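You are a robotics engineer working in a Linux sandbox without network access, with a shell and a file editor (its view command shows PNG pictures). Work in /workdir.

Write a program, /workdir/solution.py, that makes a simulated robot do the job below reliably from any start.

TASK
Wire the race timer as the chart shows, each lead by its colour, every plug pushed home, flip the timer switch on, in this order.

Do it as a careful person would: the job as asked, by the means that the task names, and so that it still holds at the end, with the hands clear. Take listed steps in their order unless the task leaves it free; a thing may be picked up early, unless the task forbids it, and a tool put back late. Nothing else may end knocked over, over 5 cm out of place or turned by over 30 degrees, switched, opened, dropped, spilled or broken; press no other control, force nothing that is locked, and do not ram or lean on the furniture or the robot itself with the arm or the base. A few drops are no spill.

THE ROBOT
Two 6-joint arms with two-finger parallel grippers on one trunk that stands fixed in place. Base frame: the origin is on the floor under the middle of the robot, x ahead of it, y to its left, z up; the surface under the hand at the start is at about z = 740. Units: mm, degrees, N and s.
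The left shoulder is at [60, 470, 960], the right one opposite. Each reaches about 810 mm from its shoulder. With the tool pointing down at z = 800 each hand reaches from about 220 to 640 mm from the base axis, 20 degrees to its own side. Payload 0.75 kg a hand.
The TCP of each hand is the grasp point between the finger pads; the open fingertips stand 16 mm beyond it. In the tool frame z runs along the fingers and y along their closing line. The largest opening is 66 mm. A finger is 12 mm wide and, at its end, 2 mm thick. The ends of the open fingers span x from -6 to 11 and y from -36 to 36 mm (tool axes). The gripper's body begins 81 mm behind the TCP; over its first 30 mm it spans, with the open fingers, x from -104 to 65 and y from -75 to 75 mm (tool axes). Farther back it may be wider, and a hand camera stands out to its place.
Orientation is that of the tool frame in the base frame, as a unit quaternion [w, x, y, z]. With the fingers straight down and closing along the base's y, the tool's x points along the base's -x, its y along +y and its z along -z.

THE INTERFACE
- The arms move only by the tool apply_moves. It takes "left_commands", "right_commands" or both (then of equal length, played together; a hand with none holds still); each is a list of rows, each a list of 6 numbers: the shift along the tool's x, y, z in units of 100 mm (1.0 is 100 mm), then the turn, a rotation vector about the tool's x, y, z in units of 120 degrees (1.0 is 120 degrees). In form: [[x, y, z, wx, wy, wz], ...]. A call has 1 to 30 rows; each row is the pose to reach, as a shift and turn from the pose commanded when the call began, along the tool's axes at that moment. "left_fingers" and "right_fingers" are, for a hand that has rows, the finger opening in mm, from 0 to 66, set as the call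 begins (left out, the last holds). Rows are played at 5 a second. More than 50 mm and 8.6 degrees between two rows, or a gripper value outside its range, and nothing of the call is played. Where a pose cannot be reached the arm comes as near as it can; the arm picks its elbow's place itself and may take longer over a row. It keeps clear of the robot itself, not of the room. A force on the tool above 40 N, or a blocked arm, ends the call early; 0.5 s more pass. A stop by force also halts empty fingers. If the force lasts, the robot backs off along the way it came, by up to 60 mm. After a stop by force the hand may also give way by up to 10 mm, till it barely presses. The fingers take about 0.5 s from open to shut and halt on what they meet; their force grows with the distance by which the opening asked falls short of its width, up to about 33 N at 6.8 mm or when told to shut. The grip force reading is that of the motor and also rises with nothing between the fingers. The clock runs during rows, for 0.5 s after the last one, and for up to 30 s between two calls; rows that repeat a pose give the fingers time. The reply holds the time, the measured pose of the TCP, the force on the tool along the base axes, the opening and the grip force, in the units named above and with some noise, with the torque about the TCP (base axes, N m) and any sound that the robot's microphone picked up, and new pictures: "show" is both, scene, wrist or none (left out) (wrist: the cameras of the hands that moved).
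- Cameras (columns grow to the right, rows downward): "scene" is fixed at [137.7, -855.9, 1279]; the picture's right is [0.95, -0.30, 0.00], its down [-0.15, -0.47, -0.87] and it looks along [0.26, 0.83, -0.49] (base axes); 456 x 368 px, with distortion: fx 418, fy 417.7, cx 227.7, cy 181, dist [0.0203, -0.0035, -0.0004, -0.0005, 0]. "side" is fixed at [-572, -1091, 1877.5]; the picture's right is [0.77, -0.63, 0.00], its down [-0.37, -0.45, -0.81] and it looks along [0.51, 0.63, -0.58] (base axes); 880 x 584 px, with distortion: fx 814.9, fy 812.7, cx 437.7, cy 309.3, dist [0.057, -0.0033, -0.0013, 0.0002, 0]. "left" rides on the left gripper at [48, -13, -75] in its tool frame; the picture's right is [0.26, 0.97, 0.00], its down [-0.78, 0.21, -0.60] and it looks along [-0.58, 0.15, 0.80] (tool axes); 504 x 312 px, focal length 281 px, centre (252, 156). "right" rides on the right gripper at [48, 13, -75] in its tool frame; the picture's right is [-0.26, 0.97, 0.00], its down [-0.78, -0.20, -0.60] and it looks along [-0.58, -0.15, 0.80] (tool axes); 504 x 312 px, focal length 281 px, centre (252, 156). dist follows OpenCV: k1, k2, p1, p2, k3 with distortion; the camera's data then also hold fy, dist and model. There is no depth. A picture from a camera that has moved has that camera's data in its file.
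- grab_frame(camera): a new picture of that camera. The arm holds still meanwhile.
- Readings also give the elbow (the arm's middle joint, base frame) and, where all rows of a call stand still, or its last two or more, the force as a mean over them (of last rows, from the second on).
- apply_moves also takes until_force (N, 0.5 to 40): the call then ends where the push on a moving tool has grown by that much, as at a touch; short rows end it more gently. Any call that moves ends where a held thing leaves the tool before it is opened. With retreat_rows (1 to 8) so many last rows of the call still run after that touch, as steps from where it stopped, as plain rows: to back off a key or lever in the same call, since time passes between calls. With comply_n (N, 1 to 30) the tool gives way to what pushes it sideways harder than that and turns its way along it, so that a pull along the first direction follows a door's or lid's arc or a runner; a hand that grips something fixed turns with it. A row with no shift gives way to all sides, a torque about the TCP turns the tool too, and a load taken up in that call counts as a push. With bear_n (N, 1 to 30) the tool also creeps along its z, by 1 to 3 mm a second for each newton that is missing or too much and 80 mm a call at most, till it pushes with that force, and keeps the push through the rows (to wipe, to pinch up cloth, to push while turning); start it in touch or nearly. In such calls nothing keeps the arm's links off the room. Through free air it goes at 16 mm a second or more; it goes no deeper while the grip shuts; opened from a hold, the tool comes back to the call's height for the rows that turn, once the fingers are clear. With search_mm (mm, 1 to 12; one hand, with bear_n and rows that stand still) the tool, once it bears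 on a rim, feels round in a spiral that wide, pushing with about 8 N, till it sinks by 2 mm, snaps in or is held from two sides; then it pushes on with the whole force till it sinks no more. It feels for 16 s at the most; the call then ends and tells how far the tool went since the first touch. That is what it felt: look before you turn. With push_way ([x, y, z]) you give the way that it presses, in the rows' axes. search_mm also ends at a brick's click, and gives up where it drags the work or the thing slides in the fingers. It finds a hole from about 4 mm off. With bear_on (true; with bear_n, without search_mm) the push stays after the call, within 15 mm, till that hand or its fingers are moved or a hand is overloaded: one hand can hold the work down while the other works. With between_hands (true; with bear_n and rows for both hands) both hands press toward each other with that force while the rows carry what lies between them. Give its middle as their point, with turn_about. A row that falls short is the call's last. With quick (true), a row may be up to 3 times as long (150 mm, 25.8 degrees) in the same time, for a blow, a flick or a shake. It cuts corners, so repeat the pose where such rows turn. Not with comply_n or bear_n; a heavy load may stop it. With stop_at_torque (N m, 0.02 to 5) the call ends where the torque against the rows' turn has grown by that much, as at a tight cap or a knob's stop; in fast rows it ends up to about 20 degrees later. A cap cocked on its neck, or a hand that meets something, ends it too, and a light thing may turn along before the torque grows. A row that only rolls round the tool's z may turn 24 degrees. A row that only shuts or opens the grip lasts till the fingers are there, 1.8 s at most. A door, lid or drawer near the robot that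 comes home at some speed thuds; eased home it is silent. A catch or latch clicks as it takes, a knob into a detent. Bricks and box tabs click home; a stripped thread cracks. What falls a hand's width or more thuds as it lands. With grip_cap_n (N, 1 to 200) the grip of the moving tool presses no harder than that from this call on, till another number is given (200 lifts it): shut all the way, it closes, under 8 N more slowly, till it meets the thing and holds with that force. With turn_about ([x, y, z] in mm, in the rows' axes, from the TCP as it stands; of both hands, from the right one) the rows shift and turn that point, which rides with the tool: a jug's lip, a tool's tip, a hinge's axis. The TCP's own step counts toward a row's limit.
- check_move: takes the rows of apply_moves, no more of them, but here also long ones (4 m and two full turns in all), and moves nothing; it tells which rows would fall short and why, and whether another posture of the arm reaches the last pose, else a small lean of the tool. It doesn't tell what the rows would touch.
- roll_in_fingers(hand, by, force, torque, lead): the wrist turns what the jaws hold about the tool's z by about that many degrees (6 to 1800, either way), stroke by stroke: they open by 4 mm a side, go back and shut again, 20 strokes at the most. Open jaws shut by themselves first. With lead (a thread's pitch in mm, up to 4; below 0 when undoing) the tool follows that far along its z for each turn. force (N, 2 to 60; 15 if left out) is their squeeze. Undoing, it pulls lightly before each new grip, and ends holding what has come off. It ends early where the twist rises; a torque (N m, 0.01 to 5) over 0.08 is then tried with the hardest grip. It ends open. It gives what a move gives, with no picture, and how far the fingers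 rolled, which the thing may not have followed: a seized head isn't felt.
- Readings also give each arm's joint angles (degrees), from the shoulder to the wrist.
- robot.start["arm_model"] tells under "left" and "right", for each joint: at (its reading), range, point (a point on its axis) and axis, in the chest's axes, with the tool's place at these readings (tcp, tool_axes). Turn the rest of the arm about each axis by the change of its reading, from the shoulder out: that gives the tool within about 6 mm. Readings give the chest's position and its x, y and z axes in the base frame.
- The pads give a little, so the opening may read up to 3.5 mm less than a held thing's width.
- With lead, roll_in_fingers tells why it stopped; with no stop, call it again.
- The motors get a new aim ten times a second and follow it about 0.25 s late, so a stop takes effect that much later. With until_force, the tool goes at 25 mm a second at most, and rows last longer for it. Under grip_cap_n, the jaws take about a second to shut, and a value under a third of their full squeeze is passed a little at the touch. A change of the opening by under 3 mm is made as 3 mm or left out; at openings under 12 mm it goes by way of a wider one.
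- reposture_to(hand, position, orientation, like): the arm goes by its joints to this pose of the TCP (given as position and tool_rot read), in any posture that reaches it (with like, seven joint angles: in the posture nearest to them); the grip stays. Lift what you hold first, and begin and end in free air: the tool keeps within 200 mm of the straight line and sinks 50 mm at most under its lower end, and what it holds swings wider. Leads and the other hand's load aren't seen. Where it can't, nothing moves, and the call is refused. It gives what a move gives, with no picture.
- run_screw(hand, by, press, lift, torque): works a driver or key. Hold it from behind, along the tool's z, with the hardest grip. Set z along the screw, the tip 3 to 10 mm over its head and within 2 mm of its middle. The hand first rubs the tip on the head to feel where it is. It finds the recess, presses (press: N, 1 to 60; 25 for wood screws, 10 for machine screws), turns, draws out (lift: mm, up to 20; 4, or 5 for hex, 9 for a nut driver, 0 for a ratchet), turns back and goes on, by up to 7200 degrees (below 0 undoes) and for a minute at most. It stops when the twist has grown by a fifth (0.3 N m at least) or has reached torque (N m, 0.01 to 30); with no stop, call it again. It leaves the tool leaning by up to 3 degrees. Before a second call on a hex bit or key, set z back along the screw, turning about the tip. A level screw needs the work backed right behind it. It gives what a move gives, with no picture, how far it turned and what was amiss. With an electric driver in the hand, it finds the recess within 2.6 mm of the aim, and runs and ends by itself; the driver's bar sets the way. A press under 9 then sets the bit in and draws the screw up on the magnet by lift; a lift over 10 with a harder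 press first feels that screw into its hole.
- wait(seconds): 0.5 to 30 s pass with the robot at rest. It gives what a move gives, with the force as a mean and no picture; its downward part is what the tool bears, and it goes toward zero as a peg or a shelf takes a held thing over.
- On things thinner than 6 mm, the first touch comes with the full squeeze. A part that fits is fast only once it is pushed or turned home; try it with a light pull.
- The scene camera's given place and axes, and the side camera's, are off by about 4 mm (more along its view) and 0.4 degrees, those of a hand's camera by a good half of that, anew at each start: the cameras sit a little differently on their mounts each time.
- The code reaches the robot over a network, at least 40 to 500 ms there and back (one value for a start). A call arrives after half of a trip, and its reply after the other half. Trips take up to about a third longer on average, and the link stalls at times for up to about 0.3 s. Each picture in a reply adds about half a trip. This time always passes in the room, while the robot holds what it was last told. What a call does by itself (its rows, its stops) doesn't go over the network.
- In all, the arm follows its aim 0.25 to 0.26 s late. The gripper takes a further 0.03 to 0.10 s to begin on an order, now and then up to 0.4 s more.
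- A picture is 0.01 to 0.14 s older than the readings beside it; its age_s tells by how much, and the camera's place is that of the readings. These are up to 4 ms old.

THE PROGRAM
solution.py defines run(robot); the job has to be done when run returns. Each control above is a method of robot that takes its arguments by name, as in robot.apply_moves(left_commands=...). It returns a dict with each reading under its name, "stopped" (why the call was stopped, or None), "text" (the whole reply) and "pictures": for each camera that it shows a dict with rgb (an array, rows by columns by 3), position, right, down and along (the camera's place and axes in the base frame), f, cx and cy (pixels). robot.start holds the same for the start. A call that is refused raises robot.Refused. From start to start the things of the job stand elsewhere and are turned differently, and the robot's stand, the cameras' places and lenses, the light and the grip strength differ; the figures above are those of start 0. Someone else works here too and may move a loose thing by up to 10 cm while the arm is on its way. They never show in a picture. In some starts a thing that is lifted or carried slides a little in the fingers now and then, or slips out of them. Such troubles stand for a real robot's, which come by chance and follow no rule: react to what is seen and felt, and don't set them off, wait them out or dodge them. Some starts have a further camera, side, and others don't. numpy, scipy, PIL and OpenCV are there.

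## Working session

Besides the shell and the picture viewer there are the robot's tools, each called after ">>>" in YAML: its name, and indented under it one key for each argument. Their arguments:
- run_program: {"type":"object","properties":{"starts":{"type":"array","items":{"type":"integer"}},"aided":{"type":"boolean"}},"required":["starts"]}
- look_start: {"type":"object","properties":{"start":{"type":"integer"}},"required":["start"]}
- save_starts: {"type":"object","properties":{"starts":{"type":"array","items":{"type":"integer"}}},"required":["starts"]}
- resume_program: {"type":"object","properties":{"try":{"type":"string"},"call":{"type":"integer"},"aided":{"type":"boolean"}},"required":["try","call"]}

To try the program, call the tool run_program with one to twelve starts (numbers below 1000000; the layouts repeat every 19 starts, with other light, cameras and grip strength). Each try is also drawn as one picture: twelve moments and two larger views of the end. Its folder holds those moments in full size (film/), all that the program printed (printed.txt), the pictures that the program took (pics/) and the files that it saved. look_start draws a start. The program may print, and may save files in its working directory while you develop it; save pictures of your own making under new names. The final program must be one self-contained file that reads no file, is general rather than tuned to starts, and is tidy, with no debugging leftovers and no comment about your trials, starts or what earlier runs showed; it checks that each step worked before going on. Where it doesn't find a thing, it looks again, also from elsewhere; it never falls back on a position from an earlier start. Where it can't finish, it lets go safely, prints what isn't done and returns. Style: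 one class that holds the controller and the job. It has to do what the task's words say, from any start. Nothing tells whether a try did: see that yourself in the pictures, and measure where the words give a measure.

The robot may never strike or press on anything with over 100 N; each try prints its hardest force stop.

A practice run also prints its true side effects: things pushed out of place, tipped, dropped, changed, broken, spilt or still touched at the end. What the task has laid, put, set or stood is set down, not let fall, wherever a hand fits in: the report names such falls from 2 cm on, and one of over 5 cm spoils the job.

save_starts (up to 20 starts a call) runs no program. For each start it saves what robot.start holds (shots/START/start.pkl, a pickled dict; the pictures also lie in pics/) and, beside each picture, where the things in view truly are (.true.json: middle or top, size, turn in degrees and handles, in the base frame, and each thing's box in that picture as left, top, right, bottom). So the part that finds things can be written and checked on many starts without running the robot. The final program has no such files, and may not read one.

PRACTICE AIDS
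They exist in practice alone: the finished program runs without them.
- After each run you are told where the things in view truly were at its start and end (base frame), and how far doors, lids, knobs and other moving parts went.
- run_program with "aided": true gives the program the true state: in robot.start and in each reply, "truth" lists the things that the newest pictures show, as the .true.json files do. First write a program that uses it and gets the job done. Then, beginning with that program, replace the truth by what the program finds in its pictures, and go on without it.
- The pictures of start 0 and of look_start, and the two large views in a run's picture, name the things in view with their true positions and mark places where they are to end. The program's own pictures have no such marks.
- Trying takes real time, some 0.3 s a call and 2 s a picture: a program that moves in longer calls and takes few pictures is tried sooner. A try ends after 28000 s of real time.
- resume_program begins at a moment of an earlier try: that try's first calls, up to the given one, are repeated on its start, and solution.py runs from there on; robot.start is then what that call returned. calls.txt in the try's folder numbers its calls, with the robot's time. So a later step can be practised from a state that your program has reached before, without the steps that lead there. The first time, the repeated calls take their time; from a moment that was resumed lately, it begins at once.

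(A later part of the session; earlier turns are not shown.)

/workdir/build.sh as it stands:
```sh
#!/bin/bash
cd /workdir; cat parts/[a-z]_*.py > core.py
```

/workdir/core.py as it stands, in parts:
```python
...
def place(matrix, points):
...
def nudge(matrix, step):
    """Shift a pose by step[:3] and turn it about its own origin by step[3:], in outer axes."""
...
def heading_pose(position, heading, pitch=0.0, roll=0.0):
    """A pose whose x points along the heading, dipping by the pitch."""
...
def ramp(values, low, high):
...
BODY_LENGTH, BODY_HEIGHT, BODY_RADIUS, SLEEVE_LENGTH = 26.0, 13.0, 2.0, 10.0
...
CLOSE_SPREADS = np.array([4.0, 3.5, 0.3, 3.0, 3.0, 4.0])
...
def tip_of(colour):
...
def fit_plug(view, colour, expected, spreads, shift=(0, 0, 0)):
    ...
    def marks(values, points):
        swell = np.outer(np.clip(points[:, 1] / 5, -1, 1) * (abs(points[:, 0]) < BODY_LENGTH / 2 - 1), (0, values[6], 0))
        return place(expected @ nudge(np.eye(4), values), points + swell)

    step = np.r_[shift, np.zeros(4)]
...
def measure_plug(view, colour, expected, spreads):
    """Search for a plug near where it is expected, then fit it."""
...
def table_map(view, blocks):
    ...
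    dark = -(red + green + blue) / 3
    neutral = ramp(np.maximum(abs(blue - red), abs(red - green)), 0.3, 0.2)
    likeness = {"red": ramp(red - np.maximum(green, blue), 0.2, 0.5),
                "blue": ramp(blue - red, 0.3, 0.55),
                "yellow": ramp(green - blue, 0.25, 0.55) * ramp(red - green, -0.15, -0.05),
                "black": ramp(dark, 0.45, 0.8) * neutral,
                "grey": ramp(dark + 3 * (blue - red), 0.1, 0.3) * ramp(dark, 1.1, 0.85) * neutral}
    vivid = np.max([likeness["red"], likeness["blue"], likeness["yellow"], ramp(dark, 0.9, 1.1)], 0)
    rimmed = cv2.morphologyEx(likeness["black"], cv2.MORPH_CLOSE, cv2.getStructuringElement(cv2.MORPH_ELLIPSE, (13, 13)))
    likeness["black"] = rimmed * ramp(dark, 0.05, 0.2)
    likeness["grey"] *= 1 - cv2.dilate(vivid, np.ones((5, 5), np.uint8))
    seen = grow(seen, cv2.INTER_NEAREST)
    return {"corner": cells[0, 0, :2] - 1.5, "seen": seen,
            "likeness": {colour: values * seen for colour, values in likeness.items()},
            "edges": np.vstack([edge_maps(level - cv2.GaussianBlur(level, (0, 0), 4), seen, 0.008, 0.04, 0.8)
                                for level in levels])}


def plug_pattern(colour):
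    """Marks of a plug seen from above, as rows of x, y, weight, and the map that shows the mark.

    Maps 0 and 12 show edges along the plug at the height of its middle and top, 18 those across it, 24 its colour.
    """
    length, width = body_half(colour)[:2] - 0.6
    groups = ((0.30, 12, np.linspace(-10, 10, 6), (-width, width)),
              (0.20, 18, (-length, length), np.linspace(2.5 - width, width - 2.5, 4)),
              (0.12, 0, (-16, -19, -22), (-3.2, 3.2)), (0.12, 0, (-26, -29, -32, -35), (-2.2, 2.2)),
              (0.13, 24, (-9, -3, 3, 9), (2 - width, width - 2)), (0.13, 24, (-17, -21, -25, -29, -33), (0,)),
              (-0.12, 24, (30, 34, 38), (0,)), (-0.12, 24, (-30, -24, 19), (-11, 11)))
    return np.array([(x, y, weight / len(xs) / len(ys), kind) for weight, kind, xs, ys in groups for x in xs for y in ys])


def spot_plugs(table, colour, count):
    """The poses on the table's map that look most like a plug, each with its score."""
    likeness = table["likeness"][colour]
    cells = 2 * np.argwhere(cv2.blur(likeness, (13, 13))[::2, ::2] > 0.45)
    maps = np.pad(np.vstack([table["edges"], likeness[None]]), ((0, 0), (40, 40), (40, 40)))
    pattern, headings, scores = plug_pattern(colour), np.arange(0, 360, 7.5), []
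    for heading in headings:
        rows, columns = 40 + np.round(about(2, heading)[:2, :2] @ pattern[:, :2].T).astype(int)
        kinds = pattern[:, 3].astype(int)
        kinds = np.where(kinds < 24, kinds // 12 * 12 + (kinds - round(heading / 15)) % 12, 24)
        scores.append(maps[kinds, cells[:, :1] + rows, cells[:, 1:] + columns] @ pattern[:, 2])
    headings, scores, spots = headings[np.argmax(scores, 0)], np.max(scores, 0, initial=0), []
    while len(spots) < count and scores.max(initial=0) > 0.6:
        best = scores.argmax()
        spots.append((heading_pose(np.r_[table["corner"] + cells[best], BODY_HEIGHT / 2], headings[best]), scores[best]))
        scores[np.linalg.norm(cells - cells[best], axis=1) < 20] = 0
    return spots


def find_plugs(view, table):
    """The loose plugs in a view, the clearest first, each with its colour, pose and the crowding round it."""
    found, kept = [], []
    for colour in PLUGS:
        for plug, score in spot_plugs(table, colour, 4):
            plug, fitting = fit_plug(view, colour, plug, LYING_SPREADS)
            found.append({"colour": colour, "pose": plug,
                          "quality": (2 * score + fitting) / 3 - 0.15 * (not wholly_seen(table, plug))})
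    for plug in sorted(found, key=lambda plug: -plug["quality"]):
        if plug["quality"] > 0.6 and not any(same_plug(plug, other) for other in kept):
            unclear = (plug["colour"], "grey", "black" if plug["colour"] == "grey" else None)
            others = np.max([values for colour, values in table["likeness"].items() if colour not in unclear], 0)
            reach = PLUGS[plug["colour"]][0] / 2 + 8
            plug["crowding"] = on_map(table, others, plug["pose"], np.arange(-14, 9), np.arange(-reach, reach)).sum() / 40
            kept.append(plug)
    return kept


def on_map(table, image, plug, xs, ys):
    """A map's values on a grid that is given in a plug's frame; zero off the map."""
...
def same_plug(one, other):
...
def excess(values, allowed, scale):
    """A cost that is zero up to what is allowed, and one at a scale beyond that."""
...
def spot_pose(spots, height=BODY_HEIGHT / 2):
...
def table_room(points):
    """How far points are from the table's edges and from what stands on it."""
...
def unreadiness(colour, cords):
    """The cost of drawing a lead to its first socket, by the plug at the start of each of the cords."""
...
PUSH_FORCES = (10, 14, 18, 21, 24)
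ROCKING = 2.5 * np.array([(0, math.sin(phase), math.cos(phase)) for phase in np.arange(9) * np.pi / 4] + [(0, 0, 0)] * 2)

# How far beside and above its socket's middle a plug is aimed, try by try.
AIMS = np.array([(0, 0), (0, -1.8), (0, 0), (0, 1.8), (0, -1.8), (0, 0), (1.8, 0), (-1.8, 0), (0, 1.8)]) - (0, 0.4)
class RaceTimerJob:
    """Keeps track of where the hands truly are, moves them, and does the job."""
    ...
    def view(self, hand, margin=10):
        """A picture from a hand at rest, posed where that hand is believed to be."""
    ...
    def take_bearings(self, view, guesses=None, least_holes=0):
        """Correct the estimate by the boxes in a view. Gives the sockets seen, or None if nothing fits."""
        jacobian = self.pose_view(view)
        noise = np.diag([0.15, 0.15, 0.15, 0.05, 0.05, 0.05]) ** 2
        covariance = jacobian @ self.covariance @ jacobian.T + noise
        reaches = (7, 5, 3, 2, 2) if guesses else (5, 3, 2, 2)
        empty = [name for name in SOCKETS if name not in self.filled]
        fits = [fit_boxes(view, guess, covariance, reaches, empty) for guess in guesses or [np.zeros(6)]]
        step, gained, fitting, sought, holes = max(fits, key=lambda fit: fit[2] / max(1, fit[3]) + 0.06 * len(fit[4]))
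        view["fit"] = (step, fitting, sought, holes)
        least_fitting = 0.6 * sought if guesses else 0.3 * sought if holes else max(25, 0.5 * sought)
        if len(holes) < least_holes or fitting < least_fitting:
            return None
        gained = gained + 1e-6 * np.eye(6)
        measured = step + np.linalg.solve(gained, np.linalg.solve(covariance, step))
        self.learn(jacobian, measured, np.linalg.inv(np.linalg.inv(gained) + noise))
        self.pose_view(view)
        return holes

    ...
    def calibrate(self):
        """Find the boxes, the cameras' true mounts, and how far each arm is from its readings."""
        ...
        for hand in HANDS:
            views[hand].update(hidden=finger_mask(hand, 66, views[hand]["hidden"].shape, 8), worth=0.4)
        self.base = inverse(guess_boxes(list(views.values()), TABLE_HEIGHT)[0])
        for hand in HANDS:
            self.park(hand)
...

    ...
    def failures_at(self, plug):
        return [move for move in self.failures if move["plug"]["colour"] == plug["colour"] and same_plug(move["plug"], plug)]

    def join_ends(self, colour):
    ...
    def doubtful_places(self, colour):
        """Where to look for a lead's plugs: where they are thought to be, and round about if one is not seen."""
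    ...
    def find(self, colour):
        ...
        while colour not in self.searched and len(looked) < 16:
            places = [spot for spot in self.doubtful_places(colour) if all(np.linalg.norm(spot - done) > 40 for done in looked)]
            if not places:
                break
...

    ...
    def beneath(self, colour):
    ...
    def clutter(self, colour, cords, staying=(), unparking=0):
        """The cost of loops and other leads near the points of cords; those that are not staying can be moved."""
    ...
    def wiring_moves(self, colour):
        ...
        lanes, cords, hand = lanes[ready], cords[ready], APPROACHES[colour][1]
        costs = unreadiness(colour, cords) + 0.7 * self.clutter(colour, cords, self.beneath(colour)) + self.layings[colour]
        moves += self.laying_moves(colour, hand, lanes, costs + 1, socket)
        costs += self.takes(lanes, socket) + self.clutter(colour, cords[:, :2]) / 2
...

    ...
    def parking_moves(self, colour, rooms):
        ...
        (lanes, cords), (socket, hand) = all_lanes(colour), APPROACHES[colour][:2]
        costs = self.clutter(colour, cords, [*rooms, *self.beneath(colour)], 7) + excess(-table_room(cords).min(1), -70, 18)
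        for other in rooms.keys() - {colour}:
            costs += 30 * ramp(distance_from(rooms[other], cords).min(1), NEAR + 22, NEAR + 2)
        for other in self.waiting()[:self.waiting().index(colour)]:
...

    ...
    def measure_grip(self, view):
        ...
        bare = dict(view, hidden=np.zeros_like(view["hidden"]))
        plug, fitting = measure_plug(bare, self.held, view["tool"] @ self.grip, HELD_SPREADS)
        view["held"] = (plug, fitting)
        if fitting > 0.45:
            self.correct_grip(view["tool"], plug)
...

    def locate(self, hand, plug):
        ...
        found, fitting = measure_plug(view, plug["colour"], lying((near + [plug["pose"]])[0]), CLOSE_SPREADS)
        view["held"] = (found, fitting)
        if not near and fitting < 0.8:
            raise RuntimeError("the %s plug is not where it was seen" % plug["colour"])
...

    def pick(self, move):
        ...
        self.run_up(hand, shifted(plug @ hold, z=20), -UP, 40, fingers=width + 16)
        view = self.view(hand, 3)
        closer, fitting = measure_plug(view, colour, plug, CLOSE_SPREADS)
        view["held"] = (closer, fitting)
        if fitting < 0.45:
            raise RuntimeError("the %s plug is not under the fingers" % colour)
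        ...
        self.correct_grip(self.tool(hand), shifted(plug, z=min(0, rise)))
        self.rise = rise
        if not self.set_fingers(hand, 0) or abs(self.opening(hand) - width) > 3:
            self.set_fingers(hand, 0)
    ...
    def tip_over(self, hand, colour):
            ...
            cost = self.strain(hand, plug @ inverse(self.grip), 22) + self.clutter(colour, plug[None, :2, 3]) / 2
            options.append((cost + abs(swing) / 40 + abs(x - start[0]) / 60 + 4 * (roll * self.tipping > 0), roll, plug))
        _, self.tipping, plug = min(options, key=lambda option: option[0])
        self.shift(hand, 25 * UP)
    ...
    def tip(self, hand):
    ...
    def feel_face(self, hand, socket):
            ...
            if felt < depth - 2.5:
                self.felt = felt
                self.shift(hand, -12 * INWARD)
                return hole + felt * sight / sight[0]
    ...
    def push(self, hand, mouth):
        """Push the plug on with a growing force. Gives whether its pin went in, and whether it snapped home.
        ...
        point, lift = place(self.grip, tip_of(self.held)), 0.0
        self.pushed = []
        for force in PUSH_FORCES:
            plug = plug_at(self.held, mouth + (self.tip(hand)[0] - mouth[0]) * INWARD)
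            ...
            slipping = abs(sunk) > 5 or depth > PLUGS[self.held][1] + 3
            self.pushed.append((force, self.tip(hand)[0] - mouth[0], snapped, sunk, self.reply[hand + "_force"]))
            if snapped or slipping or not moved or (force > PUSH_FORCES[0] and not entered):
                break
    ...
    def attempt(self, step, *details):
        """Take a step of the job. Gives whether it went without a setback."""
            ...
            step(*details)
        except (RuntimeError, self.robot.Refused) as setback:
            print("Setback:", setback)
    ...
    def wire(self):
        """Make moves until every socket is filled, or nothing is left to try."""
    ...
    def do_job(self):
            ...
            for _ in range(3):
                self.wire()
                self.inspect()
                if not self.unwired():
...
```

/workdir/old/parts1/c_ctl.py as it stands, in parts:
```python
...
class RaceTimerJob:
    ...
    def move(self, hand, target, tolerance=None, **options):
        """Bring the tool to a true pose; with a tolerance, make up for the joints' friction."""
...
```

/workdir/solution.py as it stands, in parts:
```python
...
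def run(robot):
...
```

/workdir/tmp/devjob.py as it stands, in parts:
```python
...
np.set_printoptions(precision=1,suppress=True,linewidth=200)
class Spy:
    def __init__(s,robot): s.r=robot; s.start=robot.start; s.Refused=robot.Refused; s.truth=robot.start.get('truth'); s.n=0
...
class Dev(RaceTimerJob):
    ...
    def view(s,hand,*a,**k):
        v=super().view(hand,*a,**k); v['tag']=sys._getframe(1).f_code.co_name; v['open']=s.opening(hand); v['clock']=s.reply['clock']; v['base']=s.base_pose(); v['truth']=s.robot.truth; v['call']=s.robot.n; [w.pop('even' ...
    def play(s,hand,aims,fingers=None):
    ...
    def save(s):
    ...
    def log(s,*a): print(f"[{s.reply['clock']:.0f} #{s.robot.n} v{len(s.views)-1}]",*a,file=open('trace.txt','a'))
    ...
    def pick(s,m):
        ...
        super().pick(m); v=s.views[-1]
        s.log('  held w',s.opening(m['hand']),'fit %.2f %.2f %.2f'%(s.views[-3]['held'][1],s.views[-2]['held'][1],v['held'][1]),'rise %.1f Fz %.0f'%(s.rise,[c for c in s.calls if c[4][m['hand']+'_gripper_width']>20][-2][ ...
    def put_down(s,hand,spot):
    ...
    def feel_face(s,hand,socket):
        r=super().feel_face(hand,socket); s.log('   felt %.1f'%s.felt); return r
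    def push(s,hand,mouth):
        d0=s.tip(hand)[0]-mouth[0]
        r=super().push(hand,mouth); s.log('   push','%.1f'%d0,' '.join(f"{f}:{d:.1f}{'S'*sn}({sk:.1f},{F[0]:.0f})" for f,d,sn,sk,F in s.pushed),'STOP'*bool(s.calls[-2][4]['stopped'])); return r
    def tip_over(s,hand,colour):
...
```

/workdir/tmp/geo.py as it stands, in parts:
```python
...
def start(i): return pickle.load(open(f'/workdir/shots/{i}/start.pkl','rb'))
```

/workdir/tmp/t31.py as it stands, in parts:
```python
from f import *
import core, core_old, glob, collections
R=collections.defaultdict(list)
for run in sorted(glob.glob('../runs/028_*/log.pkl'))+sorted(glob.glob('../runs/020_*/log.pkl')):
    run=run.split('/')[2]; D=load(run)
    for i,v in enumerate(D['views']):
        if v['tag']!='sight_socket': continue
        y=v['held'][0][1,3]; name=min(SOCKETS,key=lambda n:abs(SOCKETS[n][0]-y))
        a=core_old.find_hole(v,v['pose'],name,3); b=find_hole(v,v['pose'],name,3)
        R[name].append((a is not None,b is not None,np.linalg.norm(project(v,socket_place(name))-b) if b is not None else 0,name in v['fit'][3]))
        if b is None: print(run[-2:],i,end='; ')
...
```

>>> resume_program:
  try: "029_start94"
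  call: 78
  aided: true

```text
start 94: the program ran to its end; ended at 182 s after 28 calls; force stops 0; side effects: none; picture: runs/031_start94/film.png
truly, at the start (base frame, mm): red lead middle [352.0, 278.0, 743.0]; red plug middle [300.0, 484.0, 746.0], turned 9.0 degrees; red plug middle [409.0, 72.0, 746.0], turned -165.0 degrees; black lead middle [302.0, -123.0, 745.0]; black plug middle [243.0, 1.0, 746.0], turned 20.0 degrees; black plug middle [385.0, -229.0, 747.0], turned -134.0 degrees; grey lead middle [322.0, 291.0, 745.0]; grey plug middle [346.0, 424.0, 747.0], turned -14.0 degrees; grey plug middle [307.0, 155.0, 746.0], turned 175.0 degrees; blue lead middle [331.0, -195.0, 743.0]; blue plug middle [287.0, 14.0, 746.0], turned 12.0 degrees; blue plug middle [377.0, -404.0, 746.0], turned -165.0 degrees; yellow lead middle [428.0, 81.0, 743.0]; yellow plug middle [437.0, 280.0, 746.0], turned -2.0 degrees; yellow plug middle [420.0, -118.0, 746.0], turned 178.0 degrees; timer switch middle [528.0, -12.0, 816.0], slid to 0.0 (shut 0.0, open 15.0)
truly, at the end (base frame, mm): red lead middle [351.0, 278.0, 743.0]; red plug middle [293.0, 483.0, 746.0], turned 14.0 degrees; red plug middle [409.0, 72.0, 746.0], turned -165.0 degrees; black lead middle [503.0, 498.0, 746.0]; black plug middle [637.0, 502.0, 749.0], turned -92.0 degrees; black plug middle [367.0, 489.0, 746.0], turned 96.0 degrees; grey lead middle [322.0, 291.0, 745.0]; grey plug middle [346.0, 424.0, 747.0], turned -14.0 degrees; grey plug middle [307.0, 155.0, 746.0], turned 175.0 degrees; blue lead middle [328.0, -196.0, 743.0]; blue plug middle [287.0, 14.0, 746.0], turned 12.0 degrees; blue plug middle [377.0, -404.0, 746.0], turned -165.0 degrees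; yellow lead middle [491.0, 553.0, 743.0]; yellow plug middle [689.0, 558.0, 747.0], turned -91.0 degrees; yellow plug middle [295.0, 566.0, 746.0], turned 81.0 degrees; timer switch middle [528.0, -12.0, 816.0], slid to 0.0 (shut 0.0, open 15.0)
truly, parts that move: timer switch slides from 0 (shut) to 15 (open) mm: 0 at the start, 0 to 0 on the way, 0 at the end
REPOSTURE [252.0, -13.3, 841.2]
REPOSTURE [249.8, -12.4, 835.2]
```

```bash
cd /workdir; cat runs/031_start94/trace.txt | cut -c1-220; cat parts/b_see.py
```

```text
[133 #79 v-1]   SHORT rm can: row 29 (row 29: joint 6 at its end (1 is at the shoulder); short by 9.0 mm and 2.0 [-225.2  -50.6  100.6]
[134 #81 v-1]   SHORT rm can: row 1 (row 1: joint 6 at its end (1 is at the shoulder); short by 8.0 mm and 2.0 d [-227.9  -49.8   94.4]
[135 #82 v-1]   #82 135.0 l aim-read [ 0.5 -1.4  4.2] true [-228.2  -49.    92.8] F [0.5, -0.7, 0.9] w 65.9 
[135 #82 v-1]   pick black left t 8 lean 18 -> [155. 470.   0.]  cost 12.5 q 0.98 crowd 0.0 [-235.9  -35. ] 111
[149 #91 v2]   held w 12.1 fit 1.00 0.94 0.86 rise 0.3 Fz 7 grip [-1.4 -3.7  0.2] truth (array([-237.,  -31.,   56.]), 22.0, 91)
[159 #95 v2]    hoist [-286.2  -39.3  386.2] -149 far [(array([-273.,   -2.,  131.]), 42, 4)]
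[172 #99 v2]    lay [150.  468.2  53.4] 0 far [(array([-109.,  454.,    6.]), 179, 90)]
[182 #105 v2]   put [(array([157., 467.]), -2), (array([-113.,  454.]), 186)]
[182 #106 v2] END [('red', array([-187.,  448.])), ('red', array([-71.,  37.])), ('black', array([157., 467.])), ('black', array([-113.,  454.])), ('grey', array([-134.,  389.])), ('grey', array([-173.,  120.])), ('blue'


# ---------------------------------------------------------------- pictures

def ramp(values, low, high):
    return np.clip((values - low) / (high - low), 0, 1)


def make_view(picture):
    """A picture with its camera's lens and its pose as given, in the base frame."""
    axes = Rotation.from_matrix(np.transpose([picture["right"], picture["down"], picture["along"]]))
    rgb = np.ascontiguousarray(picture["rgb"])
    return {"pose": pose(picture["position"], axes.as_matrix()), "rgb": rgb,
            "f": np.array([picture["f"], picture.get("fy", picture["f"])]),
            "centre": np.array([picture["cx"], picture["cy"]]) - 0.5, "dist": picture.get("dist"),
            "even": cv2.GaussianBlur(16 * np.sqrt(rgb.astype(np.float32) + 4), (0, 0), 0.7),
            "hidden": np.zeros(rgb.shape[:2], bool)}


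def project(view, points, camera=None):
    camera = view["pose"] if camera is None else camera
    local = (np.asarray(points, float) - camera[:3, 3]) @ camera[:3, :3]
    flat = local[..., :2] / np.maximum(local[..., 2:], 1.0)
    if view["dist"] is not None:
        k1, k2, p1, p2 = view["dist"][:4]
        x, y = flat[..., 0], flat[..., 1]
        r = np.minimum(x * x + y * y, 2.0)
        gain = 1 + k1 * r + k2 * r * r
        flat = np.stack([x * gain + 2 * p1 * x * y + p2 * (r + 2 * x * x),
                         y * gain + p1 * (r + 2 * y * y) + 2 * p2 * x * y], -1)
    return flat * view["f"] + view["centre"]


def in_sight(view, pixels, border=3):
    """Which pixels lie in the picture and are not hidden by the robot's own hand."""
    height, width = view["hidden"].shape
    column, row = np.moveaxis(np.round(np.clip(pixels, -1e4, 1e4)).astype(int), -1, 0)
    inside = (column >= border) & (column < width - border) & (row >= border) & (row < height - border)
    return inside & ~view["hidden"][np.clip(row, 0, height - 1), np.clip(column, 0, width - 1)]


def sample(image, pixels):
    """The image's values at any array of (column, row) places."""
    flat = pixels.reshape(-1, 2).astype(np.float32)
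    padded = np.vstack([flat, np.zeros((512 - len(flat) % 512, 2), np.float32)]).reshape(-1, 512, 2)
    values = cv2.remap(image, padded, None, cv2.INTER_LINEAR, borderMode=cv2.BORDER_REPLICATE)
    return values.reshape((-1,) + image.shape[2:])[:len(flat)].reshape(pixels.shape[:-1] + image.shape[2:])


def finger_mask(hand, opening, shape, margin, shift=np.zeros(3)):
    """The pixels that the fingers hide from a camera that sits off its place by shift, in its own axes."""
    mask, shift = np.zeros(shape, np.uint8), shift * (SIDE[hand], 1, 1)
    openings = sorted(FINGER_OUTLINES)
    for finger in (0, 1):
        outlines = np.array([FINGER_OUTLINES[known][finger] for known in openings], float)
        outline = np.apply_along_axis(lambda values: np.interp(opening, openings, values), 0, outlines)
        depth = np.interp(outline[:, 1:], (100, 312), (95, 50))
        outline += ((outline - (252, 156)) * shift[2] - 281 * shift[:2]) / depth
        cv2.fillPoly(mask, [np.round(outline).astype(np.int32)], 1)
    mask = cv2.dilate(mask, cv2.getStructuringElement(cv2.MORPH_ELLIPSE, (2 * margin + 1,) * 2)) > 0
    return mask if hand == "left" else mask[:, ::-1].copy()


def block_edges(low, high, radius, eye, spacing):
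    """Points on the edges of a rounded block that the eye sees, their tangents and weights."""
    points, tangents, weights = [], [], []
    for along in range(3):
        first, second = (along + 1) % 3, (along + 2) % 3
        span = high[along] - low[along] - 2.4 * radius
        count = max(2, int(span / spacing))
        for side_1, side_2 in ((-1, -1), (-1, 1), (1, -1), (1, 1)):
            line = np.zeros((count, 3))
            line[:, along] = low[along] + 1.2 * radius + span * (np.arange(count) + 0.5) / count
            line[:, first] = high[first] - radius if side_1 > 0 else low[first] + radius
            line[:, second] = high[second] - radius if side_2 > 0 else low[second] + radius
            sight = eye - line[0]
            sees_1, sees_2 = side_1 * sight[first] > radius, side_2 * sight[second] > radius
            if not (sees_1 or sees_2):
                continue
            normal = np.zeros(3)
            if sees_1 and sees_2:
                normal[[first, second]] = side_1, side_2
            else:
                sign = side_1 * side_2 * (1 if sees_1 else -1)
                normal[[first, second]] = -sign * sight[second], sign * sight[first]
            points.append(line + radius * normal / np.linalg.norm(normal))
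            tangents.append(np.tile(np.eye(3)[along], (count, 1)))
            weights.append(np.full(count, 0.5 if sees_1 and sees_2 else 1.0))
    return np.vstack(points), np.vstack(tangents), np.concatenate(weights)


def behind_block(points, eye, low, high):
    rays = np.where(np.abs(points - eye) < 1e-9, 1e-9, points - eye)
    one, other = (low - eye) / rays, (high - eye) / rays
    enter, leave = np.minimum(one, other).max(-1), np.maximum(one, other).min(-1)
    return (enter < leave) & (enter < 1) & (leave > 0)


def edge_normals(view, points, tangents, camera=None):
    pixels = project(view, points, camera)
    along = project(view, points + 0.5 * tangents, camera) - pixels
    along /= np.linalg.norm(along, axis=1, keepdims=True) + 1e-9
    return pixels, np.c_[-along[:, 1], along[:, 0]]


def find_edges(view, pixels, normals, reach):
    """The clearest edge within reach across each pixel: where it is, and its contrast."""
    steps = np.arange(-reach - 1, reach + 1.01, 0.5)
    across = pixels[:, None] + normals[:, None] * steps[:, None]
    along = np.c_[normals[:, 1], -normals[:, 0]][:, None]
    profile = sum(sample(view["even"], across + along * side) for side in (-1.5, 0, 1.5)) / 3
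    slope, steps = np.linalg.norm(profile[:, 2:] - profile[:, :-2], axis=2), steps[1:-1]
    merit = np.minimum(slope, 25 + 0.2 * slope) * np.exp(-0.5 * (steps / reach) ** 2)
    merit[:, 1:-1] *= (slope[:, 1:-1] >= slope[:, 2:]) & (slope[:, 1:-1] >= slope[:, :-2])
    merit[:, [0, -1]] = 0
    rows, best = np.arange(len(pixels)), np.clip(merit.argmax(1), 1, len(steps) - 2)
    distance = steps[best] + 0.5 * peak(slope[rows, best - 1], slope[rows, best], slope[rows, best + 1])
    found = pixels + normals * distance[:, None]
    return found, slope[rows, best] * ((merit[rows, best] > 2.5) & in_sight(view, found))


def edge_maps(image, seen, faint, clear, blur):
    """How much each pixel lies on an edge, for normals that are 15 degrees apart from the row's direction on."""
    right, down = cv2.Sobel(image, -1, 1, 0) / 8, cv2.Sobel(image, -1, 0, 1) / 8
    total, excess, mixed = [part.sum(2) / 2 for part in (right ** 2 + down ** 2, right ** 2 - down ** 2, 2 * right * down)]
    maps = []
    for angle in np.arange(12) * np.pi / 6:
        swing = excess * math.cos(angle) + mixed * math.sin(angle)
        edge = ramp(np.sqrt(abs(total + swing)) - 1.5 * np.sqrt(abs(total - swing)), faint, clear) * np.float32(seen)
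        maps.append(cv2.GaussianBlur(cv2.dilate(edge, np.ones((3, 3), np.uint8)), (0, 0), blur))
    return np.array(maps)


def peak(before, top, after):
    """Place of the peak of a parabola through three neighbouring values."""
    return 0.5 * np.clip((before - after) / np.minimum(before - 2 * top + after, -1e-9), -1, 1)


def robust_fit(residuals, weights, scale, values, information):
    """Values that keep weighted residuals small, outliers aside, against a prior centred on zero."""
    for _ in range(4):
        errors = residuals(values)
        jacobian = np.transpose([(residuals(values + change) - errors) / 1e-3
                                 for change in 1e-3 * np.eye(len(values))])
        trust = weights ** 2 / (1 + (errors / scale) ** 2)
        gained = jacobian.T @ (jacobian * trust[:, None])
        values = values - np.linalg.solve(gained + information,
                                          jacobian.T @ (trust * errors) + information @ values)
    return values, gained, residuals(values)


def fit_mount(view):
    """How far a hand's camera sits from its given place, by the open fingertips; the view is in tool axes."""
    corners = np.array([(11.2, 42.2, 0), (TIP_REAR, 35, 15.7), (TIP_REAR, 33, 15.7),
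                        (TIP_FRONT, 33, 15.7), (-4.5, 33, 0)])
    lines = [corners[[first, first + 1]] * (1, side, 1) for side in (-1, 1) for first in (0, 2, 3)]
    points = np.vstack([np.linspace(*line, 12)[2:-2] for line in lines])
    tangents = np.repeat([unit(line[1] - line[0]) for line in lines], 8, axis=0)
    normals = edge_normals(view, points, tangents)[1]
    shifts = np.reshape(np.meshgrid(*[np.arange(-9.0, 9.1)] * 3), (3, -1)).T
    pixels = project(view, points - shifts[:, None])
    grey = cv2.GaussianBlur(view["even"].mean(2), (0, 0), 1.0)
    contrast = np.abs(sample(grey, pixels + 1.5 * normals) - sample(grey, pixels - 1.5 * normals))
    shift = shifts[np.minimum(contrast, 30).mean(1).argmax()]
    for reach in (4, 2, 2):
        found, contrast = find_edges(view, project(view, points - shift), normals, reach)
        shift = robust_fit(lambda values: ((project(view, points - values) - found) * normals).sum(1),
                           np.minimum(1, contrast / 10), 0.3 * reach, shift, np.eye(3) / 9)[0]
    return shift


# ---------------------------------------------------------------- finding the boxes

def box_bounds():
    return [(np.array([0, y - width / 2, BOX_FOOT]), np.array([BOX_DEPTH, y + width / 2, BOX_HEIGHT]))
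            for _, y, width in BOXES]


def socket_place(name):
    return np.array([0.0, SOCKETS[name][0], SOCKET_HEIGHT])


def box_edges(camera, spacing):
    eye, bounds, parts = camera[:3, 3], box_bounds(), []
    for index, (low, high) in enumerate(bounds):
        points, tangents, weights = block_edges(low, high, BOX_RADIUS, eye, spacing)
        seen = (points - eye) @ camera[:3, 2] > 30
        for other in bounds[:index] + bounds[index + 1:]:
            seen &= ~behind_block(points, eye, *other)
        parts.append((points[seen], tangents[seen], (weights * np.where(points[:, 2] < 5, 0.6, 1))[seen]))
    return [np.concatenate(part) for part in zip(*parts)]


def find_hole(view, camera, name, reach):
    """The pixel of an empty socket within reach (mm) of where the camera pose puts it, or None."""
    middle, colour = socket_place(name), SOCKETS[name][1]
    sight = middle - camera[:3, 3]
    distance = np.linalg.norm(sight)
    half_width, half_height = HOLES[colour]
    if sight[0] < 0.3 * distance or distance > 330 or sight @ camera[:3, 2] < 30:
        return None
    zoom = 4
    columns, rows, slack = int((half_width + 2.5) * zoom), int((half_height + 2.5) * zoom), int(reach * zoom)
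    y, z = np.meshgrid(np.arange(-columns - slack, columns + slack + 1) / zoom,
                       np.arange(-rows - slack, rows + slack + 1) / zoom)
    face = sample(view["rgb"].astype(np.float32).mean(2),
                  project(view, middle + np.stack([0 * y, y, z], -1), camera))
    y, z = y[slack:-slack, slack:-slack], z[slack:-slack, slack:-slack]
    outside = (np.maximum(abs(y) - half_width, abs(z) - half_height) if colour == "grey"
               else np.hypot(y, z) - half_width)
    patterns = [np.float32((outside > 0) * np.where(outside < 0.8, 1, beyond_rim)) for beyond_rim in (0.1, 0.5, 1)]
    blur = 0.8 * zoom * distance / view["f"][0]
    match = max((cv2.matchTemplate(face, cv2.GaussianBlur(pattern, (0, 0), blur), cv2.TM_CCOEFF_NORMED)
                 for pattern in patterns), key=np.max)
    _, likeness, _, (column, row) = cv2.minMaxLoc(match)
    if likeness < 0.7 or not (0 < column < 2 * slack and 0 < row < 2 * slack):
        return None
    middle = middle + np.array([0, column + peak(*match[row, column - 1:column + 2]) - slack,
                                row + peak(*match[row - 1:row + 2, column]) - slack]) / zoom
    corners = [(0, a * half_width, b * half_height) for a in (-1, 1) for b in (-1, 1)]
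    visible = in_sight(view, project(view, middle + corners, camera))
    return project(view, middle, camera) if visible.all() or likeness > 0.85 - 0.03 * visible.sum() else None


def face_marks(view):
    """Points on the boxes' plain lower fronts, and for each box a map of where the picture looks like that."""
    colours = colour_maps(view["rgb"])
    soft = cv2.GaussianBlur(view["even"], (0, 0), 1.0)
    busy = np.hypot(cv2.Sobel(soft, -1, 1, 0), cv2.Sobel(soft, -1, 0, 1)).max(2) / 8
    plain = 1 - ramp(cv2.dilate(busy, np.ones((3, 3), np.uint8)), 2, 6)
    colours["white"] = colours["grey"] = 1 - np.max([colours[name] for name in ("black", "yellow", "green")], 0)
    maps = np.array([(2 * plain * colours[colour] - 1) * ~view["hidden"] for colour, _, _ in BOXES])
    marks = np.array([(0, y + side, z, index) for index, (_, y, width) in enumerate(BOXES)
                      for side in np.arange(12 - width / 2, width / 2 - 10, 12) for z in (12, 21, 30)])
    return marks[:, :3], marks[:, 3].astype(int), maps


def search_boxes(view, spread, count):
    """The likeliest steps of the camera, of up to spread degrees, that lay the boxes on the picture."""
    camera = view["pose"]
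    edges = edge_maps(cv2.GaussianBlur(view["even"], (0, 0), 1.0), ~view["hidden"], 0, 12, 1.5)
    points, tangents, _ = box_edges(camera, 10)
    normals = edge_normals(view, points, tangents)[1]
    slants = np.round(np.arctan2(normals[:, 1], normals[:, 0]) / np.pi * 12).astype(int) % 12
    marks, boxes, faces = face_marks(view)
    maps = np.pad(np.vstack([edges, 0.5 * faces]), ((0, 0), (1, 1), (1, 1)))
    points, kinds = np.vstack([points, marks]), np.r_[slants, len(edges) + boxes]
    near = (np.abs(project(view, points) - view["centre"]) < view["centre"] + 50).all(1)
    local = place(inverse(camera), points[near]).astype(np.float32)
    grid = np.arange(-spread, spread + 0.1, 0.7)
    turns = np.reshape(np.meshgrid(grid, grid, np.arange(-4, 5) * spread / 6), (3, -1)).T
    depths, scores = np.array([0.0, -1.2, 1.2, -2.4, 2.4]) * spread, []
    for depth in depths:
        turned = (local - np.float32([0, 0, depth])) @ turn(turns).astype(np.float32)
        pixels = np.round(turned[..., :2] / turned[..., 2:] * view["f"] + view["centre"]).astype(int) + 1
        scores.append(maps[kinds[near], np.clip(pixels[..., 1], 0, maps.shape[1] - 1),
                           np.clip(pixels[..., 0], 0, maps.shape[2] - 1)].sum(1))
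    depths, scores, steps = depths[np.argmax(scores, 0)], np.max(scores, 0), []
    for _ in range(count):
        best = scores.argmax()
        steps.append(np.r_[camera[:3, 2] * depths[best], camera[:3, :3] @ turns[best]])
        scores[np.linalg.norm((turns - turns[best])[:, :2], axis=1) < 2.5] = -np.inf
    return steps


def fit_boxes(view, step, covariance, reaches, empty):
    """Correct the camera's pose by the boxes' edges and empty sockets.

    Gives the step from the view's pose, the information gained, how many edge points fit,
    how many were looked for, and the sockets that were found.
    """
    for reach in reaches:
        camera = nudge(view["pose"], step)
        points, tangents, weights = box_edges(camera, 4)
        pixels, normals = edge_normals(view, points, tangents, camera)
        seen = in_sight(view, pixels)
        points, pixels, normals, weights = points[seen], pixels[seen], normals[seen], weights[seen]
        found, contrast = find_edges(view, pixels, normals, reach)
        holes = {name: find_hole(view, camera, name, 0.7 * reach + 0.5) for name in empty}
        holes = {name: pixel for name, pixel in holes.items() if pixel is not None}
        places = np.reshape([socket_place(name) for name in holes], (-1, 3))
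        spots = np.reshape(list(holes.values()), (-1, 2))

        def residuals(values):
            moved = nudge(view["pose"], values)
            return np.r_[((project(view, points, moved) - found) * normals).sum(1),
                         (project(view, places, moved) - spots).ravel()]

        trust = np.r_[0.5 * weights * np.minimum(1, contrast / 10), np.full(spots.size, 4.0)]
        step, gained, errors = robust_fit(residuals, trust, 0.3 * reach, step, np.linalg.inv(covariance))
    fitting = ((np.abs(errors[:len(points)]) < 1.0) & (contrast > 0)).sum()
    return step, gained, fitting, len(points), list(holes)


def colour_maps(rgb):
    """How much each pixel looks like each colour of the job, from 0 to 1."""
    level = np.log(cv2.GaussianBlur(rgb.astype(np.float32), (0, 0), 0.6) + 12)
    lit = level.mean(2) > np.median(level.mean(2))
    plain = lit & (np.ptp(level, axis=2) < 0.35)
    level = level - np.median(level[plain if plain.any() else lit], axis=0)
    red, green, blue = np.moveaxis(level, -1, 0)
    neutral = 1 - ramp(np.ptp(level, axis=2), 0.25, 0.45)
    return {"red": ramp(red - np.maximum(green, blue), 0.35, 0.65),
            "blue": ramp(blue - red, 0.35, 0.7) * ramp(blue - green, 0.1, 0.25),
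            "green": ramp(green - np.maximum(red, blue), 0.2, 0.45),
            "yellow": ramp(green - blue, 0.45, 0.8) * ramp(red - green, -0.1, 0.05),
            "black": ramp(-level.max(2), 0.6, 0.9) * neutral,
            "white": ramp(level.min(2), -0.3, 0.15) * neutral,
            "grey": neutral * (1 - ramp(-level.max(2), 0.8, 1.1))}


def guess_boxes(views, table):
    """The pose of the boxes' frame in the base frame that fits their colours in the views best."""
    spots = {colour: np.array([(x, y + side * width, z) for side in np.linspace(-0.4, 0.4, 5)
                               for x, z in ((0, 15), (0, 45), (12, BOX_HEIGHT), (55, BOX_HEIGHT))])
             for colour, y, width in BOXES}
    worth = {"yellow": 1.5, "black": 0.5, "white": 0.7, "grey": 0.3, "green": 2.0}
    maps = [colour_maps(view["rgb"]) for view in views]
    best = np.array([520.0, 0.0, 0.0])
    for spans, counts, blur in (((240, 320, 24), (25, 33, 9), 3.0), ((20, 20, 4), (11, 11, 9), 1.5)):
        guesses = best + np.reshape(np.meshgrid(*map(np.linspace, np.negative(spans), spans, counts)), (3, -1)).T
        axes = turn(guesses[:, 2:] * (0, 0, 1))
        origins = np.c_[guesses[:, :2], np.full(len(guesses), table)]
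        scores = np.zeros(len(guesses))
        for colour, points in spots.items():
            points = np.einsum("nij,pj->npi", axes, points) + origins[:, None]
            for view, likeness in zip(views, maps):
                pixels = project(view, points)
                values = sample(cv2.GaussianBlur(likeness[colour], (0, 0), blur), pixels)
                scores += view.get("worth", 1.0) * worth[colour] * (values * in_sight(view, pixels)).mean(1)
        best = guesses[scores.argmax()]
    return heading_pose((best[0], best[1], table), best[2]), scores.max()


def find_knob(view):
    """The y of the switch's red knob, or None."""
    ys = np.arange(SWITCH_ON - 16, SWITCH_ON + 32, 0.5)
    pixels = project(view, np.c_[np.full(len(ys), SWITCH_X - 5), ys, np.full(len(ys), BOX_HEIGHT + 7)])
    red = sample(colour_maps(view["rgb"])["red"], pixels) > 0.5
    return ys[red].mean() if in_sight(view, pixels).all() and 14 < red.sum() < 40 else None
```

```bash
cd /workdir; cp -r parts old/parts_029; python - <<'E'
import re
def sub(p,pairs):
    s=open(p).read()
    for a,b in pairs:
        assert s.count(a)==1,(p,a,s.count(a)); s=s.replace(a,b)
    open(p,'w').write(s)
sub('parts/e_ctl.py',[('        view["fit"] = (step, fitting, sought, holes)\n','')])
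sub('parts/g_job.py',[
('''HELD_SPREADS)
        view["held"] = (plug, fitting)
''','HELD_SPREADS)\n'),
('        view["held"] = (found, fitting)\n',''),
('        view["held"] = (closer, fitting)\n',''),
('            view["held"] = (plug, fitting)\n',''),
('        self.rise = rise\n',''),
('                self.felt = felt\n',''),
('        self.pushed = []\n',''),
('            self.pushed.append((force, self.tip(hand)[0] - mouth[0], snapped, sunk, self.reply[hand + "_force"]))\n',''),
('''        view = self.view(hand, 3)
        closer, fitting = measure_plug(view, colour, plug, CLOSE_SPREADS)
''','''        closer, fitting = measure_plug(self.view(hand, 3), colour, plug, CLOSE_SPREADS)
'''),
])
sub('tmp/devjob.py',[
("class Spy:","""import core
LAST={}
_mp,_fb=core.measure_plug,core.fit_boxes
def mp(view,*a):
    r=_mp(view,*a); LAST['v']['held']=r; return r
def fb(view,*a):
    r=_fb(view,*a); view['fit']=(r[0],)+r[2:]; return r
core.measure_plug,core.fit_boxes=mp,fb
class Spy:"""),
("s.views.append(v); return v","s.views.append(v); LAST['v']=v; return v"),
("'rise %.1f Fz %.0f'%(s.rise,[c","'Fz %.0f'%([c"),
("'   felt %.1f'%s.felt","'   felt %.1f'%r[0]"),
("""        d0=s.tip(hand)[0]-mouth[0]
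        r=super().push(hand,mouth); s.log('   push','%.1f'%d0,' '.join(f"{f}:{d:.1f}{'S'*sn}({sk:.1f},{F[0]:.0f})" for f,d,sn,sk,F in s.pushed),""",
"""        d0=s.tip(hand)[0]-mouth[0]; n=len(s.calls)
        r=super().push(hand,mouth); s.log('   push','%.1f'%d0,' '.join(f"{f}:{place(c[3]@s.grip,tip_of(s.held))[0]-mouth[0]:.1f}{'S'*('snap' in c[4]['text'])}({mouth[2]-(c[3]@s.grip)[2,3]:.1f},{c[4][hand+'_force'][0]:.0f})" for f,c in zip(PUSH_FORCES,s.calls[n:-1])),"""),
])
E
./build.sh; cat > tmp/lint.py <<'E'
import ast,sys,re,collections
src=open(sys.argv[1]).read(); t=ast.parse(src)
loads=collections.Counter(n.id for n in ast.walk(t) if isinstance(n,ast.Name) and isinstance(n.ctx,ast.Load))
attrs=collections.Counter(n.attr for n in ast.walk(t) if isinstance(n,ast.Attribute) and isinstance(n.ctx,ast.Load))
top=set()
for n in t.body:
    if isinstance(n,(ast.FunctionDef,ast.ClassDef)): top.add(n.name)
    elif isinstance(n,ast.Assign): top|={m.id for x in n.targets for m in ast.walk(x) if isinstance(m,ast.Name)}
    elif isinstance(n,(ast.Import,ast.ImportFrom)): top|={(a.asname or a.name).split('.')[0] for a in n.names}
print('unused top',[n for n in top if not loads[n]])
for c in t.body:
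    if isinstance(c,ast.ClassDef): print('unused methods',[f.name for f in c.body if isinstance(f,ast.FunctionDef) and not attrs[f.name]])
print('unused attrs',{n.attr for n in ast.walk(t) if isinstance(n,ast.Attribute) and isinstance(n.ctx,ast.Store) and not attrs[n.attr]})
import builtins
for f in ast.walk(t):
    if isinstance(f,ast.FunctionDef):
        st={n.id for n in ast.walk(f) if isinstance(n,ast.Name) and isinstance(n.ctx,ast.Store)}|{a.arg for n in ast.walk(f) if isinstance(n,ast.arguments) for a in n.args+([n.vararg] if n.vararg else [])+([n.kwarg] if n.kwarg else [])}
        ld={n.id for n in ast.walk(f) if isinstance(n,ast.Name) and isinstance(n.ctx,ast.Load)}
        u=st-ld-{'_','self'}
        if u: print('unused in',f.name,u)
        sh=st&(top|set(dir(builtins)))-{'_'}
        if sh: print('shadow in',f.name,sh)
for i,l in enumerate(src.split('\n'),1):
    if len(l)>120: print(i,len(l),l.strip()[:60])
E
python tmp/lint.py core.py
```

```text
unused top ['RaceTimerJob']
unused methods ['__init__', 'do_job']
unused attrs set()
shadow in edge_maps {'excess'}
330 123 total, excess, mixed = [part.sum(2) / 2 for part in (right *
631 121 swell = np.outer(np.clip(points[:, 1] / 5, -1, 1) * (abs(poi
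693 121 rimmed = cv2.morphologyEx(likeness["black"], cv2.MORPH_CLOSE
714 122 return np.array([(x, y, weight / len(xs) / len(ys), kind) fo
731 121 spots.append((heading_pose(np.r_[table["corner"] + cells[bes
749 122 plug["crowding"] = on_map(table, others, plug["pose"], np.ar
978 121 ROCKING = 2.5 * np.array([(0, math.sin(phase), math.cos(phas
1343 125 return [move for move in self.failures if move["plug"]["colo
1385 128 places = [spot for spot in self.doubtful_places(colour) if a
1519 123 costs = unreadiness(colour, cords) + 0.7 * self.clutter(colo
1540 124 costs = self.clutter(colour, cords, [*rooms, *self.beneath(c
1649 121 options.append((cost + abs(swing) / 40 + abs(x - start[0]) /
```

```bash
cd /workdir; ls shots/0/pics; python - <<'E'
from PIL import Image
import glob
ims=[Image.open(glob.glob(f'shots/{i}/pics/*scene.png')[0]) for i in (0,4,9,13,16,18)]
W=Image.new('RGB',(456*3,368*2))
for k,im in enumerate(ims): W.paste(im,(456*(k%3),368*(k//3)))
W.save('tmp/z.png')
E
```

```text
000_left.json
000_left.png
000_left.true.json
000_right.json
000_right.png
000_right.true.json
000_scene.json
000_scene.png
000_scene.true.json
000_side.json
000_side.png
000_side.true.json
```

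View /workdir/tmp/z.png

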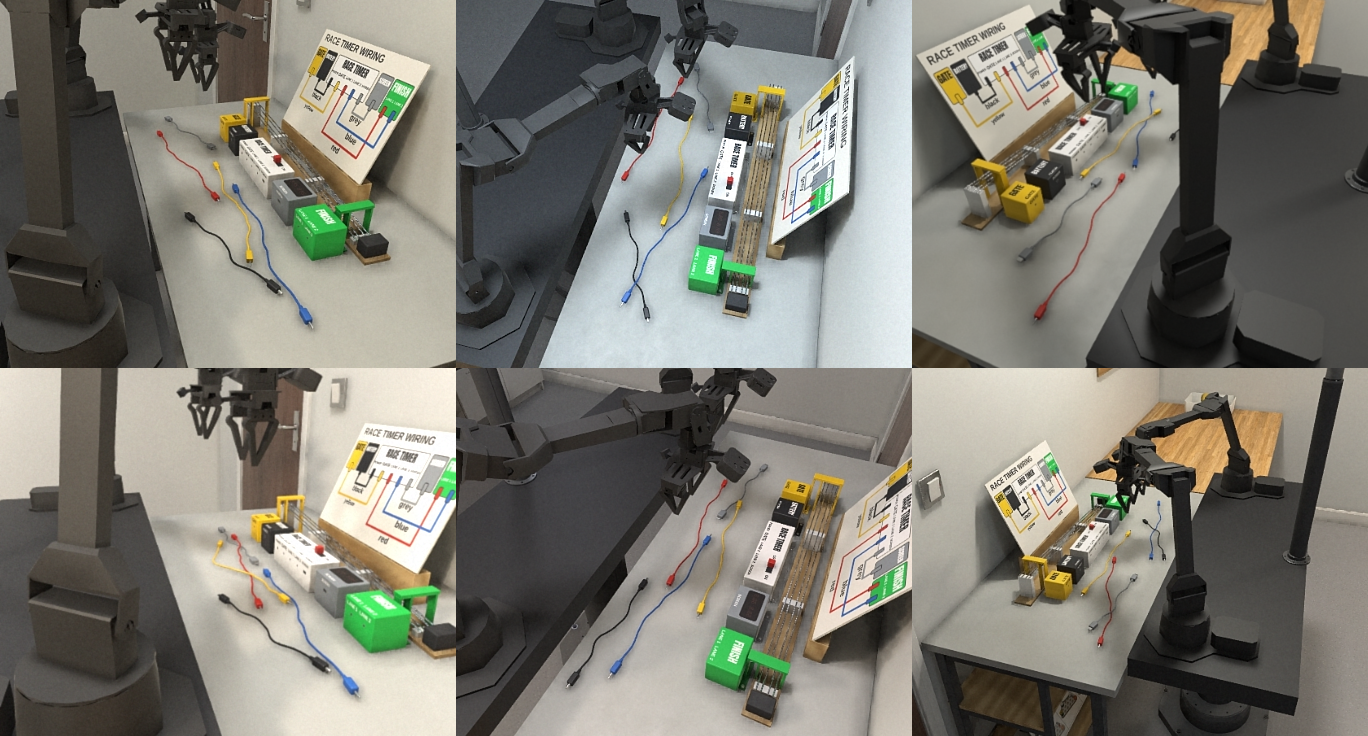

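```bash
cd /workdir; python - <<'E'
def sub(p,pairs):
    s=open(p).read()
    for a,b in pairs:
        assert s.count(a)==1,(p,a,s.count(a)); s=s.replace(a,b)
    open(p,'w').write(s)
sub('parts/b_see.py',[
('''    total, excess, mixed = [part.sum(2) / 2 for part in (right ** 2 + down ** 2, right ** 2 - down ** 2, 2 * right * down)]
''','''    total, bias, mixed = [part.sum(2) / 2
                          for part in (right ** 2 + down ** 2, right ** 2 - down ** 2, 2 * right * down)]
'''),
('swing = excess * math.cos','swing = bias * math.cos'),
('''    return heading_pose((best[0], best[1], table), best[2]), scores.max()
''','''    return heading_pose((best[0], best[1], table), best[2])
'''),
])
sub('parts/c_plug.py',[
('''        swell = np.outer(np.clip(points[:, 1] / 5, -1, 1) * (abs(points[:, 0]) < BODY_LENGTH / 2 - 1), (0, values[6], 0))
        return place(expected @ nudge(np.eye(4), values), points + swell)
''','''        sides = np.clip(points[:, 1] / 5, -1, 1) * (abs(points[:, 0]) < BODY_LENGTH / 2 - 1)
        return place(expected @ nudge(np.eye(4), values), points + np.outer(sides, (0, values[6], 0)))
'''),
('''    rimmed = cv2.morphologyEx(likeness["black"], cv2.MORPH_CLOSE, cv2.getStructuringElement(cv2.MORPH_ELLIPSE, (13, 13)))
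    likeness["black"] = rimmed * ramp(dark, 0.05, 0.2)
''','''    disc = cv2.getStructuringElement(cv2.MORPH_ELLIPSE, (13, 13))
    likeness["black"] = cv2.morphologyEx(likeness["black"], cv2.MORPH_CLOSE, disc) * ramp(dark, 0.05, 0.2)
'''),
('''    return np.array([(x, y, weight / len(xs) / len(ys), kind) for weight, kind, xs, ys in groups for x in xs for y in ys])
''','''    return np.array([(x, y, weight / len(xs) / len(ys), kind)
                     for weight, kind, xs, ys in groups for x in xs for y in ys])
'''),
('''        spots.append((heading_pose(np.r_[table["corner"] + cells[best], BODY_HEIGHT / 2], headings[best]), scores[best]))
''','''        spots.append((spot_pose(np.r_[table["corner"] + cells[best], headings[best]]), scores[best]))
'''),
('''            plug["crowding"] = on_map(table, others, plug["pose"], np.arange(-14, 9), np.arange(-reach, reach)).sum() / 40
''','''            beside = on_map(table, others, plug["pose"], np.arange(-14, 9), np.arange(-reach, reach))
            plug["crowding"] = beside.sum() / 40
'''),
])
sub('parts/e_ctl.py',[
('''ROCKING = 2.5 * np.array([(0, math.sin(phase), math.cos(phase)) for phase in np.arange(9) * np.pi / 4] + [(0, 0, 0)] * 2)

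''','''ROCKING = 2.5 * np.array([(0, math.sin(phase), math.cos(phase)) for phase in np.arange(9) * np.pi / 4]
                         + [(0, 0, 0)] * 2)
'''),
('TABLE_HEIGHT)[0])','TABLE_HEIGHT))'),
])
sub('parts/f_plan.py',[
('''        return [move for move in self.failures if move["plug"]["colour"] == plug["colour"] and same_plug(move["plug"], plug)]
''','''        return [move for move in self.failures
                if move["plug"]["colour"] == plug["colour"] and same_plug(move["plug"], plug)]
'''),
('''            places = [spot for spot in self.doubtful_places(colour) if all(np.linalg.norm(spot - done) > 40 for done in looked)]
''','''            places = [spot for spot in self.doubtful_places(colour)
                      if all(np.linalg.norm(spot - done) > 40 for done in looked)]
'''),
('''        costs = unreadiness(colour, cords) + 0.7 * self.clutter(colour, cords, self.beneath(colour)) + self.layings[colour]
''','''        costs = unreadiness(colour, cords) + self.layings[colour]
        costs += 0.7 * self.clutter(colour, cords, self.beneath(colour))
'''),
('''        costs = self.clutter(colour, cords, [*rooms, *self.beneath(colour)], 7) + excess(-table_room(cords).min(1), -70, 18)
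''','''        costs = self.clutter(colour, cords, [*rooms, *self.beneath(colour)], 7)
        costs += excess(-table_room(cords).min(1), -70, 18)
'''),
])
sub('parts/g_job.py',[
('''            options.append((cost + abs(swing) / 40 + abs(x - start[0]) / 60 + 4 * (roll * self.tipping > 0), roll, plug))
''','''            cost += abs(swing) / 40 + abs(x - start[0]) / 60 + 4 * (roll * self.tipping > 0)
            options.append((cost, roll, plug))
'''),
('''                self.wire()
''','''                self.attempt(self.wire)
'''),
('''        except (RuntimeError, self.robot.Refused) as setback:''','''        except (RuntimeError, ValueError, self.robot.Refused) as setback:'''),
])
E
cat > final.sh <<'E'
#!/bin/bash
cd /workdir; ./build.sh; { cat core.py; printf '\n\ndef run(robot):\n    RaceTimerJob(robot).do_job()\n'; } > solution.py; python tmp/lint.py solution.py
E
chmod +x final.sh; ./final.sh; tail -25 solution.py; wc solution.py
```

```text
unused top ['run']
unused methods ['__init__']
unused attrs set()
                    break
            self.relax(hand)
            self.shift(hand, (0, 7, 0))
            self.shift(hand, 45 * UP)
            knob = self.look_at_switch(hand)
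        self.switched = knob < SWITCH_ON + 2

    def do_job(self):
        if self.attempt(self.calibrate):
            for _ in range(3):
                self.attempt(self.wire)
                self.inspect()
                if not self.unwired():
                    break
        for _ in range(3):
            if not self.unwired() and not self.switched:
                self.attempt(self.switch_on)
        self.attempt(self.park, self.hand)
        undone = ["plug home in the %s socket" % name for name in self.unwired()]
        undone += [] if self.switched else ["switch on"]
        print("Not done: " + ", ".join(undone) if undone else "All leads are plugged in and the timer is on.")


def run(robot):
    RaceTimerJob(robot).do_job()
  1974  12958 105728 solution.py
```

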